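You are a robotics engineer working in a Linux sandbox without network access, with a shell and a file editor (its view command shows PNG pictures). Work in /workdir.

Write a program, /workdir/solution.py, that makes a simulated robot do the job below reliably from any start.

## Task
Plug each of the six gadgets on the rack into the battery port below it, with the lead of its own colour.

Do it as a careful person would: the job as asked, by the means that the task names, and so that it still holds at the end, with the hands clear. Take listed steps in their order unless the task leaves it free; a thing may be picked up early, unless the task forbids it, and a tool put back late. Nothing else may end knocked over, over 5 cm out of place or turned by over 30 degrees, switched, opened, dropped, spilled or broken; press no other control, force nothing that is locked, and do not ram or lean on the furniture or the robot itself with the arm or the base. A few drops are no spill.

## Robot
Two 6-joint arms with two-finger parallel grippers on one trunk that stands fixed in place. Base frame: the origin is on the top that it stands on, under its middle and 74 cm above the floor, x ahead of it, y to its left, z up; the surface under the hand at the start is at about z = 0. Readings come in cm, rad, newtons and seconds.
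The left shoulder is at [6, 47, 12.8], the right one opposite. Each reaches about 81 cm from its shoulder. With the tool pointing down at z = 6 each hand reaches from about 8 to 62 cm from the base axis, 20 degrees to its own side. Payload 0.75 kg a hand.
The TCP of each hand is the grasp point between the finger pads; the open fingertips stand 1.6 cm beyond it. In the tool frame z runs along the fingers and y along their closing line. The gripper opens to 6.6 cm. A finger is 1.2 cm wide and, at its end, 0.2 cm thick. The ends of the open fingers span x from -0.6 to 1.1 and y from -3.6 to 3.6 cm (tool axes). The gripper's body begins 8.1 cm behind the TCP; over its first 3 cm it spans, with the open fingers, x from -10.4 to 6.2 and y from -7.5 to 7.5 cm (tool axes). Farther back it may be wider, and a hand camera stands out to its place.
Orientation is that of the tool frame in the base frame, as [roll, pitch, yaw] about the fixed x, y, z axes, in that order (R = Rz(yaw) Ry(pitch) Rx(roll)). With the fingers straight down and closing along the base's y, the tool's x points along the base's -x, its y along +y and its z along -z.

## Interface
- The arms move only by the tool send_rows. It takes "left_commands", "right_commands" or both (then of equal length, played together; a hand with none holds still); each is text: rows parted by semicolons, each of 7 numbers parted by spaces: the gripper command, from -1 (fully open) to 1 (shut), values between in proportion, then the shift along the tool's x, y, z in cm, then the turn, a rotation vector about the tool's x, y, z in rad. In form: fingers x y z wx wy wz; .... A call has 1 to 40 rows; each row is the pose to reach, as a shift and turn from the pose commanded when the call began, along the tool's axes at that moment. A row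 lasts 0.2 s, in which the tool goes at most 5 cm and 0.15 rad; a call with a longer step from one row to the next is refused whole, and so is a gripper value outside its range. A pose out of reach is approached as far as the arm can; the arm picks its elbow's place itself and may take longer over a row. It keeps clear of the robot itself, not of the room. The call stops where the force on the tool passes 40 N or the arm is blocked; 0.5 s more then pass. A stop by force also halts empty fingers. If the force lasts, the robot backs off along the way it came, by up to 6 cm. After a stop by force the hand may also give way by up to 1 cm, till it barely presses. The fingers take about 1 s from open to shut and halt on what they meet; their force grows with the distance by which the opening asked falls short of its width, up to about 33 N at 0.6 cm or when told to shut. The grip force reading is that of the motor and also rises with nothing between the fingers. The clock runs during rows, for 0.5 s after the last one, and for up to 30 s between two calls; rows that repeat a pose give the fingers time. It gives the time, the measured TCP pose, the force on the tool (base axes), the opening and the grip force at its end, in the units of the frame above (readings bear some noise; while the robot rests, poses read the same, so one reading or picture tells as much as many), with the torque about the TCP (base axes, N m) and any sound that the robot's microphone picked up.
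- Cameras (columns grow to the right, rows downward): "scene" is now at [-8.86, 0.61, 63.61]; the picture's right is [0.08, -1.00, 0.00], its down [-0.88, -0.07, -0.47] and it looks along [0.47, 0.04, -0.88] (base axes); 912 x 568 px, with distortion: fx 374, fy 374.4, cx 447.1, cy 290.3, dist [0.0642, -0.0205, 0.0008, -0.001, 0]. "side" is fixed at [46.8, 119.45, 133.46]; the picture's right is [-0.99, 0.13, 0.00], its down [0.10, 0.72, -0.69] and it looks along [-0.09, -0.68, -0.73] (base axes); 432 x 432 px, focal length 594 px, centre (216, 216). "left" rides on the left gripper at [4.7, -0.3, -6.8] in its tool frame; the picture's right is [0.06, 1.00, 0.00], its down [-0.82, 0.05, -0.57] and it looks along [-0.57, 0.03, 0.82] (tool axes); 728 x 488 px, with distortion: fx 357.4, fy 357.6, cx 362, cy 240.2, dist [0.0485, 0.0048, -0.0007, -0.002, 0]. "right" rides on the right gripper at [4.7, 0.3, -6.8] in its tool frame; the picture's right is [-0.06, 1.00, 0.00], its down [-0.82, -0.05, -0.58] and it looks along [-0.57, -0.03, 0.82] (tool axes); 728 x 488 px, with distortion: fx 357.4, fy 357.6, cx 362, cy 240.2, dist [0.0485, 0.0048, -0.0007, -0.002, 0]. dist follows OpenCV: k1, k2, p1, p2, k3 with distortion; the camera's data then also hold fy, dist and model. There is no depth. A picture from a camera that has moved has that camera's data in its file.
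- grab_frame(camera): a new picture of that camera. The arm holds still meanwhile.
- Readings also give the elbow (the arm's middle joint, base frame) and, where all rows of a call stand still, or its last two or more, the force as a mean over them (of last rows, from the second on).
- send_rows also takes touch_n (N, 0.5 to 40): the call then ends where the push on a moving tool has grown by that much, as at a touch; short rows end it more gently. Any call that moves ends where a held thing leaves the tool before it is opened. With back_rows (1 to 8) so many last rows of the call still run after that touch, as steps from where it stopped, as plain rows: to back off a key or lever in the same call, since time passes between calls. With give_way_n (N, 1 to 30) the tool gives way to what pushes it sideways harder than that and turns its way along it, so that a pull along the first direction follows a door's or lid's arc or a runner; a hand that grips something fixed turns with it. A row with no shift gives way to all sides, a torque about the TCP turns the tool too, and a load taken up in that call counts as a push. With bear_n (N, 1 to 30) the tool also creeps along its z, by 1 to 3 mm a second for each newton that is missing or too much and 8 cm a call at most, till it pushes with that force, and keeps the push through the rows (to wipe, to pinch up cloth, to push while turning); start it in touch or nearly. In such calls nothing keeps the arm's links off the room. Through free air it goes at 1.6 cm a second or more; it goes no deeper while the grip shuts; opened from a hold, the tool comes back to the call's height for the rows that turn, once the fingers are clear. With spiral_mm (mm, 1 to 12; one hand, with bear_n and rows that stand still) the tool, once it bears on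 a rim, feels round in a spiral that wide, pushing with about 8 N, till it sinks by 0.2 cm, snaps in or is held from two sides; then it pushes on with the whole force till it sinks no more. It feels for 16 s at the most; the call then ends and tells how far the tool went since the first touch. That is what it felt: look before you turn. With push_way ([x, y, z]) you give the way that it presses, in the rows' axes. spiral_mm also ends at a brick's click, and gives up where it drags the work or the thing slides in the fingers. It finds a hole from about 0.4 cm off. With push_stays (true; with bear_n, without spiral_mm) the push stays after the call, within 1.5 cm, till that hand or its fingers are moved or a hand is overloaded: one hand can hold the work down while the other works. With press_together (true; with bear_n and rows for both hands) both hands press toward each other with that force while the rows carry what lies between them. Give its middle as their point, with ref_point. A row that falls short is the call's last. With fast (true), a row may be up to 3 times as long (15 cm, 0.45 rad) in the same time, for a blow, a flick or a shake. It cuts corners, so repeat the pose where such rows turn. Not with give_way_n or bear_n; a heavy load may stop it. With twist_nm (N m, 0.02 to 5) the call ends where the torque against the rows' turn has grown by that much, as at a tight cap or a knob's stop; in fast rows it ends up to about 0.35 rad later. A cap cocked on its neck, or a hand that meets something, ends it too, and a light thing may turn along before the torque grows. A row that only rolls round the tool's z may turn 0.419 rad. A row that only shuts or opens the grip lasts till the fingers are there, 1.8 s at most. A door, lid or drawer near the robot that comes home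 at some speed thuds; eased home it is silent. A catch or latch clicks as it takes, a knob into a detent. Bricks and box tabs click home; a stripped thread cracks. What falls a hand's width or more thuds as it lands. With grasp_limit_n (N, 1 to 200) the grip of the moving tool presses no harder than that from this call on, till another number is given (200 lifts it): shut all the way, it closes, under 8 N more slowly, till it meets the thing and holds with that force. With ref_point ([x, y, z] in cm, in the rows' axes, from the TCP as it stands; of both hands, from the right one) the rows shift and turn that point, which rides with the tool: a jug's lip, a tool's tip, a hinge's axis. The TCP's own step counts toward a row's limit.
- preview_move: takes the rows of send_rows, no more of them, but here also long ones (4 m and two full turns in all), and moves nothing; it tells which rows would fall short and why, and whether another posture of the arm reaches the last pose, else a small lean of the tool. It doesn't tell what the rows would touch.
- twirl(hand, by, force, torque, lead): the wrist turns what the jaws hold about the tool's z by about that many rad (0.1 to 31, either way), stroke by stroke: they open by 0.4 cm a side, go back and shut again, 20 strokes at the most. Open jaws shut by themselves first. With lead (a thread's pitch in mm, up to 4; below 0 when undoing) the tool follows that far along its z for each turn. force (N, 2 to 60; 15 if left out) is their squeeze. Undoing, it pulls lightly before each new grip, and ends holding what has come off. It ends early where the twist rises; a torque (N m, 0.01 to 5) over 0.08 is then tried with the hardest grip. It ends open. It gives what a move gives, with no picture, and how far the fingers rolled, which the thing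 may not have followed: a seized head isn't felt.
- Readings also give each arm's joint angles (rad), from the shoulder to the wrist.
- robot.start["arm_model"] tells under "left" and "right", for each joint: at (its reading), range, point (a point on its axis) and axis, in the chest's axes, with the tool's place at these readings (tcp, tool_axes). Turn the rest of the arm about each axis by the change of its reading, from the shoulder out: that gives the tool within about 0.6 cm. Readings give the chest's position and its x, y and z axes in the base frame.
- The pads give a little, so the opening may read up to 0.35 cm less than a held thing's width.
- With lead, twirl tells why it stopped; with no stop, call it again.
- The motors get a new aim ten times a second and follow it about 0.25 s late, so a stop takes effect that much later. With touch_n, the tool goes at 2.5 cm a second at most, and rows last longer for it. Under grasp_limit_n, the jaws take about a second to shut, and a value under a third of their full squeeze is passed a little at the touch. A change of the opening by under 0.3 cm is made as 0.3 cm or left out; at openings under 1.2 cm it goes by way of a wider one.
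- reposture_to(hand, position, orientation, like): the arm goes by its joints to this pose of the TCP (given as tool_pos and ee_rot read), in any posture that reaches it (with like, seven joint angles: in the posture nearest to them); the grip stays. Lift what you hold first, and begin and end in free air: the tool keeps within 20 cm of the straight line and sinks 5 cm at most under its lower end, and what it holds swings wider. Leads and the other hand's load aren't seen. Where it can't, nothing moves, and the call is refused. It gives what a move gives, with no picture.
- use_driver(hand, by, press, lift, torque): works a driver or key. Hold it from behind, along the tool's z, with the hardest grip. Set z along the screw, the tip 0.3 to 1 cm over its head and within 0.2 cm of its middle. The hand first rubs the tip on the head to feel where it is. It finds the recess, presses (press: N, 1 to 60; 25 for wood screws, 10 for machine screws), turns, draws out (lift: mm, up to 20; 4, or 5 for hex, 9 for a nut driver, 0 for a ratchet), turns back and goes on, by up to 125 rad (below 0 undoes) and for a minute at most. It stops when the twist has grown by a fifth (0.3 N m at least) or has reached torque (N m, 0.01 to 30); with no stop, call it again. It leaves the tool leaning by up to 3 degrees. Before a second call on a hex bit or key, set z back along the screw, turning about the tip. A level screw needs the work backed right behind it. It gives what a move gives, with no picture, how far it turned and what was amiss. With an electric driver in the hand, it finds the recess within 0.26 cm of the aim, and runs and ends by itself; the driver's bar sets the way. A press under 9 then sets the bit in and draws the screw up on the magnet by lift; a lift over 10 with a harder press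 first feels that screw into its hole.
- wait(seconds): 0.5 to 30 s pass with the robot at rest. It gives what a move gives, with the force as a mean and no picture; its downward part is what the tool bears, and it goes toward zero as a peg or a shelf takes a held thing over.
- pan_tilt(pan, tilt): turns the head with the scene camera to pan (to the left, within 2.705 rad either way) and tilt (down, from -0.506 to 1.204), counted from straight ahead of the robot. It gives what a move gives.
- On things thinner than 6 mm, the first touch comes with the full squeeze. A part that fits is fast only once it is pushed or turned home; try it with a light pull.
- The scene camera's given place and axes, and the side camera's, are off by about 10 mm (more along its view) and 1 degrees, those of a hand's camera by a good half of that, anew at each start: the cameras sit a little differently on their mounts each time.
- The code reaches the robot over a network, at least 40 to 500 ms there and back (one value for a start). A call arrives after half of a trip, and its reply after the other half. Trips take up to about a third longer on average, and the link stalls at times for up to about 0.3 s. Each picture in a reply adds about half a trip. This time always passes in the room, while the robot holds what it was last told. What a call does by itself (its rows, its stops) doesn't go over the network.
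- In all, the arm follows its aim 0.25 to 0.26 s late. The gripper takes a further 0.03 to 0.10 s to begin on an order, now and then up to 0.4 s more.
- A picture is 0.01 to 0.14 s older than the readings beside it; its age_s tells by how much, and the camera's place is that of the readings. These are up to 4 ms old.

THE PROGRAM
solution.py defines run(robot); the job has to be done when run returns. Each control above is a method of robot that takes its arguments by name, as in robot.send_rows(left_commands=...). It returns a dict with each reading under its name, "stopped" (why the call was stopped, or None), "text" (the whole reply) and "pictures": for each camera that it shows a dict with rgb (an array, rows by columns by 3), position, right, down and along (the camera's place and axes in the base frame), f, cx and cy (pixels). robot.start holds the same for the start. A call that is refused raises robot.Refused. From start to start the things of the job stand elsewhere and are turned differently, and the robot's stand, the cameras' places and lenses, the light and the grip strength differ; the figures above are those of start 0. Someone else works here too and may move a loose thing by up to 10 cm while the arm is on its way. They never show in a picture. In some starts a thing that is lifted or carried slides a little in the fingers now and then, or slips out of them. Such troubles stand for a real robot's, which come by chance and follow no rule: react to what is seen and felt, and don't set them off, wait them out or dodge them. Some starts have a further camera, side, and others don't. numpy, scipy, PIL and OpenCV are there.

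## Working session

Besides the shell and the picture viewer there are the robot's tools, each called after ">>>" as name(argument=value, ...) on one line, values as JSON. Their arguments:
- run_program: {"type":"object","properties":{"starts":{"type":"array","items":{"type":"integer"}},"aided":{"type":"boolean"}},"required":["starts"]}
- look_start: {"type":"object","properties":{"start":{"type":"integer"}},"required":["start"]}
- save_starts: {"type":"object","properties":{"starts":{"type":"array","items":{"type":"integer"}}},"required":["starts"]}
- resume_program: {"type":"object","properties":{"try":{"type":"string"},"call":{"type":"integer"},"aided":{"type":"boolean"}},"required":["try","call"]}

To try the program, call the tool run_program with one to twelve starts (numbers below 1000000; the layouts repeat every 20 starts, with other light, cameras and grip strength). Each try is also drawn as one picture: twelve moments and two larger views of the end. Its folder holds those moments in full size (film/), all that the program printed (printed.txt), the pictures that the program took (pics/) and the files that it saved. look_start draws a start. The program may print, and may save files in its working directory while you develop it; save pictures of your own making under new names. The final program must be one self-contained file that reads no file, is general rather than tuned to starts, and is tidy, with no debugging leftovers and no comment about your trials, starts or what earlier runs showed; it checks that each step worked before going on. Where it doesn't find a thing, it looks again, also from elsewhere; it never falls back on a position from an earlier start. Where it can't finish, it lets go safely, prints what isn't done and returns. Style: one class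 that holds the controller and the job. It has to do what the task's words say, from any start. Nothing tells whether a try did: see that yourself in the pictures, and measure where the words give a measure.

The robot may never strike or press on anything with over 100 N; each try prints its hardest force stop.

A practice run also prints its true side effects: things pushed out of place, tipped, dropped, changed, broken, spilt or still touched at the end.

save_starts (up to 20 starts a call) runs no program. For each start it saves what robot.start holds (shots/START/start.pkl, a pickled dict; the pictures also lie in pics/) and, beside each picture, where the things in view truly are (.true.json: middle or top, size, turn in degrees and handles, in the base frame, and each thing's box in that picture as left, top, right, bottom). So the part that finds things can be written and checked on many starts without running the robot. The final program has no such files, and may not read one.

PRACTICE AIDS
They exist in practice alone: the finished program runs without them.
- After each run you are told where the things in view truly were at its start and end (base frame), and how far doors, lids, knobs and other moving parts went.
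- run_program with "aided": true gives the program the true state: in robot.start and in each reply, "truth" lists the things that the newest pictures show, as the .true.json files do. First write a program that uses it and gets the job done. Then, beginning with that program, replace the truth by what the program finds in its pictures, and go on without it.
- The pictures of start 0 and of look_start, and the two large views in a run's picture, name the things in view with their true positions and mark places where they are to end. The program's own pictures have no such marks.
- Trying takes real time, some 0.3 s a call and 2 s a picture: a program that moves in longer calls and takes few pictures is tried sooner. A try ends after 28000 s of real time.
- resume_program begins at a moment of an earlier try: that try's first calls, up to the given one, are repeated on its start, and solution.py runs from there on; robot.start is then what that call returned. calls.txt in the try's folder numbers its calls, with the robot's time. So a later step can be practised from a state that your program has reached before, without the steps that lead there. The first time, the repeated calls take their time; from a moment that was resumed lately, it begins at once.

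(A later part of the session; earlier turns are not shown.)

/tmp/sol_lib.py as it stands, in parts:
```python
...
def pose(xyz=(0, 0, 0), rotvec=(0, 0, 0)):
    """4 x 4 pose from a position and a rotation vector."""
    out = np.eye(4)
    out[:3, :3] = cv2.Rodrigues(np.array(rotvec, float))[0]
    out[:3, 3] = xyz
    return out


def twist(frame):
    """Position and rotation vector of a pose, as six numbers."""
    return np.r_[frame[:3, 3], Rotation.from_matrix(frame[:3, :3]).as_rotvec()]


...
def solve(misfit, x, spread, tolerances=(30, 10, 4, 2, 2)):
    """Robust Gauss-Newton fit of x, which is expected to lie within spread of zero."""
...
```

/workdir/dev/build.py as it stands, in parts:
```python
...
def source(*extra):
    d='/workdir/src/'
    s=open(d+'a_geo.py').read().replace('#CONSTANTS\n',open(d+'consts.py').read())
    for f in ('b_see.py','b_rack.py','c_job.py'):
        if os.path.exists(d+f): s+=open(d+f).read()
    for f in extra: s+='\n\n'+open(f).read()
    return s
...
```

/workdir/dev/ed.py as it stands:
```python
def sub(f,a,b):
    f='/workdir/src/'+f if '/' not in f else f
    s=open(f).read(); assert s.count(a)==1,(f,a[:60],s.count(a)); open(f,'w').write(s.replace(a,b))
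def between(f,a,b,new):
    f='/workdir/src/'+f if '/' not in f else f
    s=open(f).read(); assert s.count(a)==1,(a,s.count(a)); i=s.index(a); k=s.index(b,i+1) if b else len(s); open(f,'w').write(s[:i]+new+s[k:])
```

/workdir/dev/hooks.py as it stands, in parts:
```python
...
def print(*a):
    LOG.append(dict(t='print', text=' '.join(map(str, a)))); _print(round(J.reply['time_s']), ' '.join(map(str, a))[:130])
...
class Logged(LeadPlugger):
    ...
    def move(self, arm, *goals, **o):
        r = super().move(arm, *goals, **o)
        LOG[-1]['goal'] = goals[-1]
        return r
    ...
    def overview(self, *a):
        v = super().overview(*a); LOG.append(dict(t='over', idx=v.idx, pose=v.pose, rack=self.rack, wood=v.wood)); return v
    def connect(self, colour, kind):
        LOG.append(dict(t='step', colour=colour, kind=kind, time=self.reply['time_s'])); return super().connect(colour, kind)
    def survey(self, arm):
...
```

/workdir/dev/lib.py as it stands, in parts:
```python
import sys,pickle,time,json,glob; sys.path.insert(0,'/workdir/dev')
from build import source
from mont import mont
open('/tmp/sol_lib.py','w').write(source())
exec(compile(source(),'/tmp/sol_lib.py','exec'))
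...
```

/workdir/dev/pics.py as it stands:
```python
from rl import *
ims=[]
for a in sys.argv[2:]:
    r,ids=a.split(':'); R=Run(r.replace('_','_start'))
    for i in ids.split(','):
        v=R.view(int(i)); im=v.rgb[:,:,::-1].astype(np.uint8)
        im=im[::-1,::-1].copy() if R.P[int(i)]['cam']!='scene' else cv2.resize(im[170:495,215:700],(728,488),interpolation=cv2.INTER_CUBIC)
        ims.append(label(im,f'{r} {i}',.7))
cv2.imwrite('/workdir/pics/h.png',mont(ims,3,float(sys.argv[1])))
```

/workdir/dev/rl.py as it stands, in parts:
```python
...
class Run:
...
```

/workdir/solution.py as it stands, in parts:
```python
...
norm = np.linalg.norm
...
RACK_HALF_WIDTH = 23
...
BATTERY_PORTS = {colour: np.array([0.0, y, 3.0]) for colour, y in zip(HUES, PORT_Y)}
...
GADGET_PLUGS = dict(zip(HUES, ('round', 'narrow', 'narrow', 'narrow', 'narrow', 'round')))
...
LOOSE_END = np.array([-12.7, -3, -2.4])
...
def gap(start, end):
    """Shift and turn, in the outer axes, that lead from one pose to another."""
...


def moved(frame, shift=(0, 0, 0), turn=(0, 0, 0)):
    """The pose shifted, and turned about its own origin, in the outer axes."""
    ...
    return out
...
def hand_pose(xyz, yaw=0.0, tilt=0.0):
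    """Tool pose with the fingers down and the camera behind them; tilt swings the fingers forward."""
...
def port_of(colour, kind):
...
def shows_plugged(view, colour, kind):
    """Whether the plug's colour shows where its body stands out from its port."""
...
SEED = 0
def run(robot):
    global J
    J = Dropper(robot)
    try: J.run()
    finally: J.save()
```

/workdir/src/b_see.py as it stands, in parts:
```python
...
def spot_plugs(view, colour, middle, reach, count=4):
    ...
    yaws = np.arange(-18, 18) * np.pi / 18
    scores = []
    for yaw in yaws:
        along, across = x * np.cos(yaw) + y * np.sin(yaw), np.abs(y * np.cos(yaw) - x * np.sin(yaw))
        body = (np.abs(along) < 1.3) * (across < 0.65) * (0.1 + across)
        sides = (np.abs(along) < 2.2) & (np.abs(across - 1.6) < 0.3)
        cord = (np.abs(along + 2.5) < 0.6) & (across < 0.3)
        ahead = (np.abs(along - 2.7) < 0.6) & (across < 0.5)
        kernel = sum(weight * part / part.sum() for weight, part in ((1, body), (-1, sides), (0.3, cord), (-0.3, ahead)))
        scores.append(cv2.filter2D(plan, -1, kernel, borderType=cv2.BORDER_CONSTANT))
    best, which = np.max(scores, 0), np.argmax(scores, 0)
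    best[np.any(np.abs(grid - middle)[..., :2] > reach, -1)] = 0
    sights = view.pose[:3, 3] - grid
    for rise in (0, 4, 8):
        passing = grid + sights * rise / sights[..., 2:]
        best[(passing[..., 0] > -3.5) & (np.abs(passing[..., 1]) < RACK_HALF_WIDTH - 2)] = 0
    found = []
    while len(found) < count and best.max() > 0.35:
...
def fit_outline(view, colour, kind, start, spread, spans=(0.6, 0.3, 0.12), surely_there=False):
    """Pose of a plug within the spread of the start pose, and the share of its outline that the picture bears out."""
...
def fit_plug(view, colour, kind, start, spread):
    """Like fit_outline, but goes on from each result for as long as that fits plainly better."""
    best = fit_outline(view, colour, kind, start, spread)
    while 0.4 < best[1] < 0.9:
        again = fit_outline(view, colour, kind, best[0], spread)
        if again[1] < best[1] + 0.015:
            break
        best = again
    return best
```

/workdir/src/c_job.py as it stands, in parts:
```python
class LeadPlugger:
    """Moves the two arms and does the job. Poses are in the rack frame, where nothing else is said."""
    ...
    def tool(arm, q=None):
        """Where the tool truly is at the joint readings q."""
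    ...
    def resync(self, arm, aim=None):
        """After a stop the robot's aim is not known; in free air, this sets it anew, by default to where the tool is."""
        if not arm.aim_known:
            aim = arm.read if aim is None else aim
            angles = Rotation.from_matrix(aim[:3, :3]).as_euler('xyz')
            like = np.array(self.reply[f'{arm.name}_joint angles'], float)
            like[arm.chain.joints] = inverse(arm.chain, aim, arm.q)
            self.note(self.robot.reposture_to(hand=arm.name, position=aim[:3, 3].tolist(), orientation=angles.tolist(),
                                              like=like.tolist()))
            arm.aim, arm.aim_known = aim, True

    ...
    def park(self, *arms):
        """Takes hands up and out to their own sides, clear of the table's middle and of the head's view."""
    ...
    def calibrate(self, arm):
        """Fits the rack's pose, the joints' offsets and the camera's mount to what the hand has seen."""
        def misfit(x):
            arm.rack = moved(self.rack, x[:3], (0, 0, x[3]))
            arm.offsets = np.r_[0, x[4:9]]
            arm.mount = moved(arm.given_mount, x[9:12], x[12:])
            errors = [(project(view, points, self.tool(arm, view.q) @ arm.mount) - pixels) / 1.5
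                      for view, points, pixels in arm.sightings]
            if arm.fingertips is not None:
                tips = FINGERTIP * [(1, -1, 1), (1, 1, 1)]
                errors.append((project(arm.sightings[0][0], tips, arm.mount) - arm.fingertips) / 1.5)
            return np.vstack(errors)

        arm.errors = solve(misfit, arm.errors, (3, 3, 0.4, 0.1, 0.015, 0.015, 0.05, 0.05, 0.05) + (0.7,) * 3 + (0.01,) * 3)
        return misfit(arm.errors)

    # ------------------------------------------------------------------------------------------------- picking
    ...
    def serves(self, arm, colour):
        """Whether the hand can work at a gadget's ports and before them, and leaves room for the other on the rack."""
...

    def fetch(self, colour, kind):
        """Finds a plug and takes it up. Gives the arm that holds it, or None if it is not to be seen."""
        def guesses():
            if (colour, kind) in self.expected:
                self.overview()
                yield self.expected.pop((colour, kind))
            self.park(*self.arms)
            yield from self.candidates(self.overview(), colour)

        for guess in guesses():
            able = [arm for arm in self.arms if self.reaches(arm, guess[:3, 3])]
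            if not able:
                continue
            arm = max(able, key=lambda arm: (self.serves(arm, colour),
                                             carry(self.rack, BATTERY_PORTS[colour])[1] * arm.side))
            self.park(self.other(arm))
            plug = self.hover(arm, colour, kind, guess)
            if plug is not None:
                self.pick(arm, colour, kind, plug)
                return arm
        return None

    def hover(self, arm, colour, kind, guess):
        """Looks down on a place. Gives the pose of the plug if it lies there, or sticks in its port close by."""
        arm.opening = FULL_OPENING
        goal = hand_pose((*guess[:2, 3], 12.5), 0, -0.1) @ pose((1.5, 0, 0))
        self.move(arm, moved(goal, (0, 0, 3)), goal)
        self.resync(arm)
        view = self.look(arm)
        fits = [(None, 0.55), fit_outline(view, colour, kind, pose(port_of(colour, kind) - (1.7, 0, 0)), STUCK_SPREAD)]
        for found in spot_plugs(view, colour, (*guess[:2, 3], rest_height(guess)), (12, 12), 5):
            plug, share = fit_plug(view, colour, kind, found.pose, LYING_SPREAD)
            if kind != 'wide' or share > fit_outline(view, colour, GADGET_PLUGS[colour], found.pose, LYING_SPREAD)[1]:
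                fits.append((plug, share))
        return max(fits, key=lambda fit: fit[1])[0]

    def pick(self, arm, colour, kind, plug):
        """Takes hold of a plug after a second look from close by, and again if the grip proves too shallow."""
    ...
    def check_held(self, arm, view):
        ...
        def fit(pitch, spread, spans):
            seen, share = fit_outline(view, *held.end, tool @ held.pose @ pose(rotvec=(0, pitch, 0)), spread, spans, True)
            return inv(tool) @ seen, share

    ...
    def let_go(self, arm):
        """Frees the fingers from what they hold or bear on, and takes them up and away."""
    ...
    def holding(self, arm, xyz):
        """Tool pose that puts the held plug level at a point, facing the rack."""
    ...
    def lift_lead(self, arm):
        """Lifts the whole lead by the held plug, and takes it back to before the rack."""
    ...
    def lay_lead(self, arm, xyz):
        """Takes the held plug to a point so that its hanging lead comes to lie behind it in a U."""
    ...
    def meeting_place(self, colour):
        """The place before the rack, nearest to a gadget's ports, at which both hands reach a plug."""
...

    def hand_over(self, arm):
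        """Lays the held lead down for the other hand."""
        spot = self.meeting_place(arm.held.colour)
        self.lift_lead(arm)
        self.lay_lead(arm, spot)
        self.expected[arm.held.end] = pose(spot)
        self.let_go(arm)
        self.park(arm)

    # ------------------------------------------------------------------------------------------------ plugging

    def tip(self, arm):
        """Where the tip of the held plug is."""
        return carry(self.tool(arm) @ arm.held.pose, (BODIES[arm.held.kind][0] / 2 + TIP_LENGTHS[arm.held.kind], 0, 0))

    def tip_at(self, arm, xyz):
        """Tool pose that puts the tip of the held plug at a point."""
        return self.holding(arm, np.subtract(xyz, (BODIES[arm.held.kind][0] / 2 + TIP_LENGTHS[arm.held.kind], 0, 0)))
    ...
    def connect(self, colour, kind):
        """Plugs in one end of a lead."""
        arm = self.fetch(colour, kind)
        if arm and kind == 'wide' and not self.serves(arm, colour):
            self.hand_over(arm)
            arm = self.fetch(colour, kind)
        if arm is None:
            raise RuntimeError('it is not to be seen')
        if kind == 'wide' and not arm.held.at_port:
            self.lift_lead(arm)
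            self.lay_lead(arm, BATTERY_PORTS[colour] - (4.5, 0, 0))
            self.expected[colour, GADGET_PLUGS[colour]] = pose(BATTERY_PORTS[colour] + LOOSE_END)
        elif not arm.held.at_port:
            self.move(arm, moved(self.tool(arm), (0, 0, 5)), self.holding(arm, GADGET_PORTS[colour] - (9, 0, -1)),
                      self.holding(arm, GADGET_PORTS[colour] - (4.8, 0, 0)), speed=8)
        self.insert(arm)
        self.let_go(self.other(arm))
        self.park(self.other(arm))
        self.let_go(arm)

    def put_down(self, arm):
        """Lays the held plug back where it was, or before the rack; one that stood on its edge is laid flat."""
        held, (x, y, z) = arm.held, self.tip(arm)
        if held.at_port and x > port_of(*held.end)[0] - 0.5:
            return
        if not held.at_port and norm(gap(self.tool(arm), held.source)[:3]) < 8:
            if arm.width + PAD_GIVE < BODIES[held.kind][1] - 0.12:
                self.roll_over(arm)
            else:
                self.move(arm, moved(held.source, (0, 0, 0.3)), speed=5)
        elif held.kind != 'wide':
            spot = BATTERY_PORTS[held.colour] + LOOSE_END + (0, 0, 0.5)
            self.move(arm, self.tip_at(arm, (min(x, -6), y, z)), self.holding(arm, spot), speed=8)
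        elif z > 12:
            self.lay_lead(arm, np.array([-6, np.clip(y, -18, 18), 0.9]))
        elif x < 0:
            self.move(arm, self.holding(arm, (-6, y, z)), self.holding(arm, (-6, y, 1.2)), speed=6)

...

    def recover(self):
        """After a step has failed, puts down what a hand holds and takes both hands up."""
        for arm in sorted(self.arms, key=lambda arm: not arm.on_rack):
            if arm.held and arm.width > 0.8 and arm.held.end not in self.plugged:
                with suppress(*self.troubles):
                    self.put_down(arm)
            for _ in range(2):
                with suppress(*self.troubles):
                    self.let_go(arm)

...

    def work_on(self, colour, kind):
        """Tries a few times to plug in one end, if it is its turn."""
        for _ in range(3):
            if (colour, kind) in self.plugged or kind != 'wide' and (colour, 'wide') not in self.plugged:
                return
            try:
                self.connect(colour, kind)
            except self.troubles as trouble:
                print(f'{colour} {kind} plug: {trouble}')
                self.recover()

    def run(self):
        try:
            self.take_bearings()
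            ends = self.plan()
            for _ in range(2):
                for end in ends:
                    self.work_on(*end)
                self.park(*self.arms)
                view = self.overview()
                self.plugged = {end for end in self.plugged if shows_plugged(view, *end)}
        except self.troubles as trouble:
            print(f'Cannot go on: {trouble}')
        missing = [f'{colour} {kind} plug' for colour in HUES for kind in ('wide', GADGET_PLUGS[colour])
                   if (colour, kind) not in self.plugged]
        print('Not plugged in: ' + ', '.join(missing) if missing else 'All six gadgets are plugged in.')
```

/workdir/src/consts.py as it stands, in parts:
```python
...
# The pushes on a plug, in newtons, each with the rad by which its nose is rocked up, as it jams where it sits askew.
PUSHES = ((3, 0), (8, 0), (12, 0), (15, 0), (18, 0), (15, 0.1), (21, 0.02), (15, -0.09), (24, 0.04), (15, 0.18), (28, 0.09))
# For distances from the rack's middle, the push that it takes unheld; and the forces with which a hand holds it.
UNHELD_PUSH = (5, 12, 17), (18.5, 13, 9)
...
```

```bash
cd /workdir/dev && cat > q3.py <<'E'
from rl import *
R=Run(sys.argv[1]); 
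def G(i):
    T=R.P[i]['truth']; return {k:np.array(v.get('middle',v.get('top'))) for k,v in T.items() if 'plug' not in k and 'lead' not in k}
print(G(18))
g0=G(18)
for l in R.L:
    if l['t']=='over' and l['idx']>=int(sys.argv[2]):
        g=G(l['idx']); ks=[k for k in g if k in g0 and g0[k][2]>5]
        A=np.array([g0[k][:2] for k in ks]);B=np.array([g[k][:2] for k in ks]); a=A-A.mean(0); b=B-B.mean(0)
        th=np.arctan2((a[:,0]*b[:,1]-a[:,1]*b[:,0]).sum(),(a*b).sum()); M=pose((*B.mean(0),0),(0,0,th))@pose((*-A.mean(0),0))
        r0=[x for x in R.L if x['t']=='over'][0]['rack']
        print(l['idx'],twist(l['rack'])[[0,1,5]]*(1,1,57.3),twist(M@r0)[[0,1,5]]*(1,1,57.3))
E
python3 q3.py 020_start80 75| cut -c1-700
```

```text
{}/workdir/dev/q3.py:10: RuntimeWarning: Mean of empty slice.
  A=np.array([g0[k][:2] for k in ks]);B=np.array([g[k][:2] for k in ks]); a=A-A.mean(0); b=B-B.mean(0)
numpy/_core/_methods.py:144: RuntimeWarning: invalid value encountered in scalar divide
  ret = ret.dtype.type(ret / rcount)
Traceback (most recent call last):
  File "/workdir/dev/q3.py", line 11, in <module>
    th=np.arctan2((a[:,0]*b[:,1]-a[:,1]*b[:,0]).sum(),(a*b).sum()); M=pose((*B.mean(0),0),(0,0,th))@pose((*-A.mean(0),0))
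                   ~^^^^^
IndexError: too many indices for array: array is 1-dimensional, but 2 were indexed
```

```bash
cd /workdir/dev && python3 - <<'E'
from rl import *
R=Run('020_start80')
print(R.P[18]['keys']); print([ (i,len(p['truth'])) for i,p in R.P.items()][:30])
E
ls /workdir/runs/020_start80; python3 pics.py 0.7 020_80:79,83,95,96,111,115
```

```text
['stopped', 'text', 'taken', 'truth', 'pictures']
[(1, 16), (2, 16), (3, 16), (4, 16), (5, 16), (6, 16), (7, 16), (8, 16), (9, 16), (10, 16), (11, 16), (12, 16), (13, 16), (14, 16), (15, 16), (16, 16), (17, 16), (18, 16), (19, 16), (20, 16), (21, 16), (22, 16), (23, 16), (24, 16), (25, 16), (26, 16), (27, 16), (28, 16), (29, 16), (30, 16)]
calls.txt
film
film.png
log.pkl
pics
printed.txt
solution.py
```

View /workdir/pics/h.png

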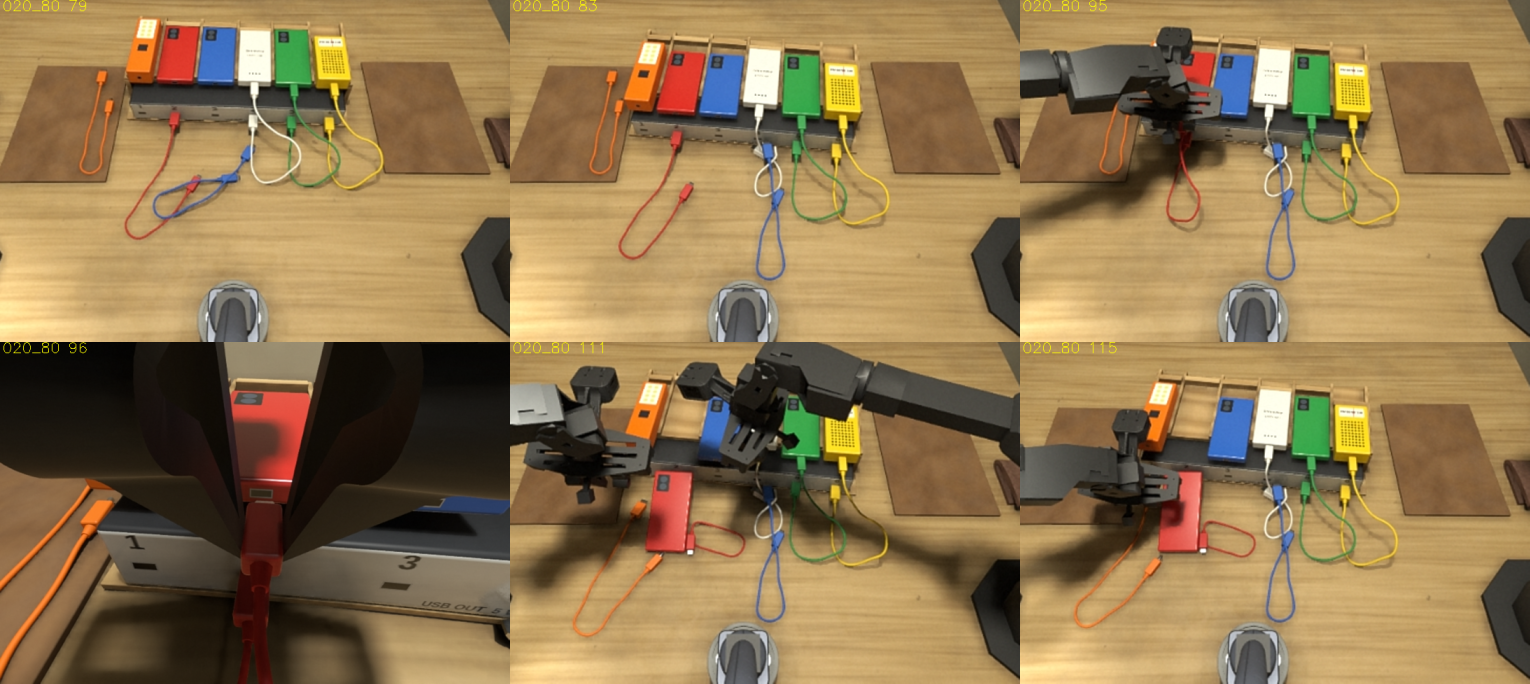

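```bash
cd /workdir && cp -r src src_v020 && cd dev && python3 - <<'E'
from ed import *
J='c_job.py'
between(J,'    def put_down(self, arm):','    def recover(self):','''    def put_down(self, arm):
        """Takes the held plug, unless it sticks in its port, to a place from which it can be taken up again."""
        held, (x, y, z) = arm.held, self.tip(arm)
        if held.at_port and x > port_of(*held.end)[0] - 0.5:
            return
        if (held.colour, 'wide') in self.plugged:
            spot = BATTERY_PORTS[held.colour] + LOOSE_END + (0, 0, 1)
            self.move(arm, self.tip_at(arm, (min(x, -6), y, max(z, 3))), self.holding(arm, spot), speed=8)
        elif not held.at_port and norm(gap(self.tool(arm), held.source)[:3]) < 8:
            self.move(arm, moved(held.source, (0, 0, 0.3)), speed=5)
        elif z > 12:
            self.lay_lead(arm, self.free_place(arm))
        elif x < 0:
            self.move(arm, self.holding(arm, (-6, y, z)), self.holding(arm, (-6, y, 1.2)), speed=6)

''')
between(J,'    def hand_over(self, arm):','    # ------------------------------------------------------------------------------------------------ plugging','''    def free_place(self, arm):
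        """Where to lay the held lead: before its ports if this hand works there, or else within the other's reach."""
        colour = arm.held.colour
        return np.array([-6, BATTERY_PORTS[colour][1] + 2, 0.9]) if self.serves(arm, colour) else self.meeting_place(colour)

    def lay_out(self, arm):
        """Lays the held lead down before the rack, to be taken up from there."""
        spot = self.free_place(arm)
        self.lift_lead(arm)
        self.lay_lead(arm, spot)
        self.expected[arm.held.end] = pose(spot)
        self.let_go(arm)
        self.park(arm)

''')
between(J,'    def fetch(self, colour, kind):','        def guesses','''    def among_leads(self, plug):
        """Whether a plug lies where the fingers might hook a lead that is plugged in at both ends."""
        return any(-14 < plug[0, 3] < 0 and -9 < plug[1, 3] - BATTERY_PORTS[colour][1] < 2.5
                   for colour, kind in self.plugged if kind != 'wide')

    def fetch(self, colour, kind, wary=False):
        """Finds a plug and takes it up; if wary, not from among other leads. Gives the arm that holds it."""
''')
sub(J,'''            if plug is not None:
                self.pick(arm, colour, kind, plug)
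                return arm
        return None
''','''            if plug is None:
                continue
            if wary and self.among_leads(plug):
                raise RuntimeError('it lies among the plugged leads')
            self.pick(arm, colour, kind, plug)
            return arm
        raise RuntimeError('it is not to be seen')
''')
between(J,'    def connect(self, colour, kind):',"        if kind == 'wide' and not arm.held.at_port:",'''    def connect(self, colour, kind, wary):
        """Plugs in one end of a lead."""
        arm = self.fetch(colour, kind, wary)
        if kind == 'wide' and not self.serves(arm, colour):
            self.lay_out(arm)
            arm = self.fetch(colour, kind)
''')
between(J,'    def work_on(self, colour, kind):','    def run(self):','''    def work_on(self, colour, kind):
        """Tries a few times to plug in one end, if it is its turn.

        Where the wide plug cannot be taken up as it lies, its lead is laid out anew by the other plug.
        """
        for count in range(4):
            if (colour, kind) in self.plugged or kind != 'wide' and (colour, 'wide') not in self.plugged:
                return
            try:
                if kind == 'wide' and count == 2 and (colour, kind) not in self.expected:
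                    self.park(*self.arms)
                    if not shows_plugged(self.overview(), colour, kind):
                        self.lay_out(self.fetch(colour, GADGET_PLUGS[colour]))
                self.connect(colour, kind, wary=kind == 'wide' and count < 2)
            except self.troubles as trouble:
                print(f'{colour} {kind} plug: {trouble}')
                self.recover()

''')
sub(J,'''        goal = hand_pose((*guess[:2, 3], 12.5), 0, -0.1) @ pose((1.5, 0, 0))
''','''        x, y = guess[:2, 3]
        y = np.copysign(max(abs(y), (RACK_HALF_WIDTH + 4) * (x > 0)), y)
        goal = hand_pose((x, y, 12.5), 0, -0.1) @ pose((1.5, 0, 0))
''')
sub('b_see.py',"        if again[1] < best[1] + 0.015:","        if again[1] < best[1] + 0.015 or again[0][2, 3] < 0.3:")
open('/workdir/src/c_job.py','a').write('''

def run(robot):
    LeadPlugger(robot).run()
''')
sub('/workdir/dev/hooks.py',"def connect(self, colour, kind):","def connect(self, colour, kind, wary):")
sub('/workdir/dev/hooks.py',"super().connect(colour, kind)","super().connect(colour, kind, wary)")
E
cd /workdir && tail -12 src/c_job.py && python3 dev/build.py && awk 'length>120{print FILENAME": "FNR": "length}' src/*.py; wc solution.py; python3 -m pyflakes solution.py 2>&1 | head
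```

```text
                self.park(*self.arms)
                view = self.overview()
                self.plugged = {end for end in self.plugged if shows_plugged(view, *end)}
        except self.troubles as trouble:
            print(f'Cannot go on: {trouble}')
        missing = [f'{colour} {kind} plug' for colour in HUES for kind in ('wide', GADGET_PLUGS[colour])
                   if (colour, kind) not in self.plugged]
        print('Not plugged in: ' + ', '.join(missing) if missing else 'All six gadgets are plugged in.')


def run(robot):
    LeadPlugger(robot).run()
src/b_see.py: 42: 121
src/c_job.py: 167: 121
src/c_job.py: 298: 123
src/c_job.py: 406: 122
src/c_job.py: 462: 124
src/consts.py: 57: 124
 1191  7701 60447 solution.py
python3.13: No module named pyflakes
```

```bash
cd /workdir/dev && python3 - <<'E'
from ed import *
J='c_job.py'
sub(J,"if kind == 'wide' and not self.serves(arm, colour):","if kind == 'wide' and not arm.held.at_port and not self.serves(arm, colour):")
sub('b_see.py',"""        kernel = sum(weight * part / part.sum() for weight, part in ((1, body), (-1, sides), (0.3, cord), (-0.3, ahead)))
""","""        kernel = body / body.sum() - sides / sides.sum() + 0.3 * (cord / cord.sum() - ahead / ahead.sum())
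""")
sub(J,"""After a stop the robot's aim is not known; in free air, this sets it anew, by default to where the tool is.""","""After a stop the robot's aim is not known. In free air, this sets it anew: as given, or to the tool.""")
sub(J,"""        arm.errors = solve(misfit, arm.errors, (3, 3, 0.4, 0.1, 0.015, 0.015, 0.05, 0.05, 0.05) + (0.7,) * 3 + (0.01,) * 3)
        return misfit(arm.errors)
""","""        spread = (3, 3, 0.4, 0.1) + (0.015, 0.015, 0.05, 0.05, 0.05) + (0.7, 0.7, 0.7, 0.01, 0.01, 0.01)
        arm.errors = solve(misfit, arm.errors, spread)
        return misfit(arm.errors)
""")
sub(J,"""            seen, share = fit_outline(view, *held.end, tool @ held.pose @ pose(rotvec=(0, pitch, 0)), spread, spans, True)
""","""            start = tool @ held.pose @ pose(rotvec=(0, pitch, 0))
            seen, share = fit_outline(view, *held.end, start, spread, spans, surely_there=True)
""")
sub(J,"""        colour = arm.held.colour
        return np.array([-6, BATTERY_PORTS[colour][1] + 2, 0.9]) if self.serves(arm, colour) else self.meeting_place(colour)
""","""        if self.serves(arm, arm.held.colour):
            return np.array([-6, BATTERY_PORTS[arm.held.colour][1] + 2, 0.9])
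        return self.meeting_place(arm.held.colour)
""")
sub('consts.py',"(18, 0), (15, 0.1)","(18, 0),\n          (15, 0.1)")
E
cd /workdir; awk 'length>120{print FILENAME": "FNR": "length}' src/*.py; python3 dev/build.py
```

```text
(no output)
```

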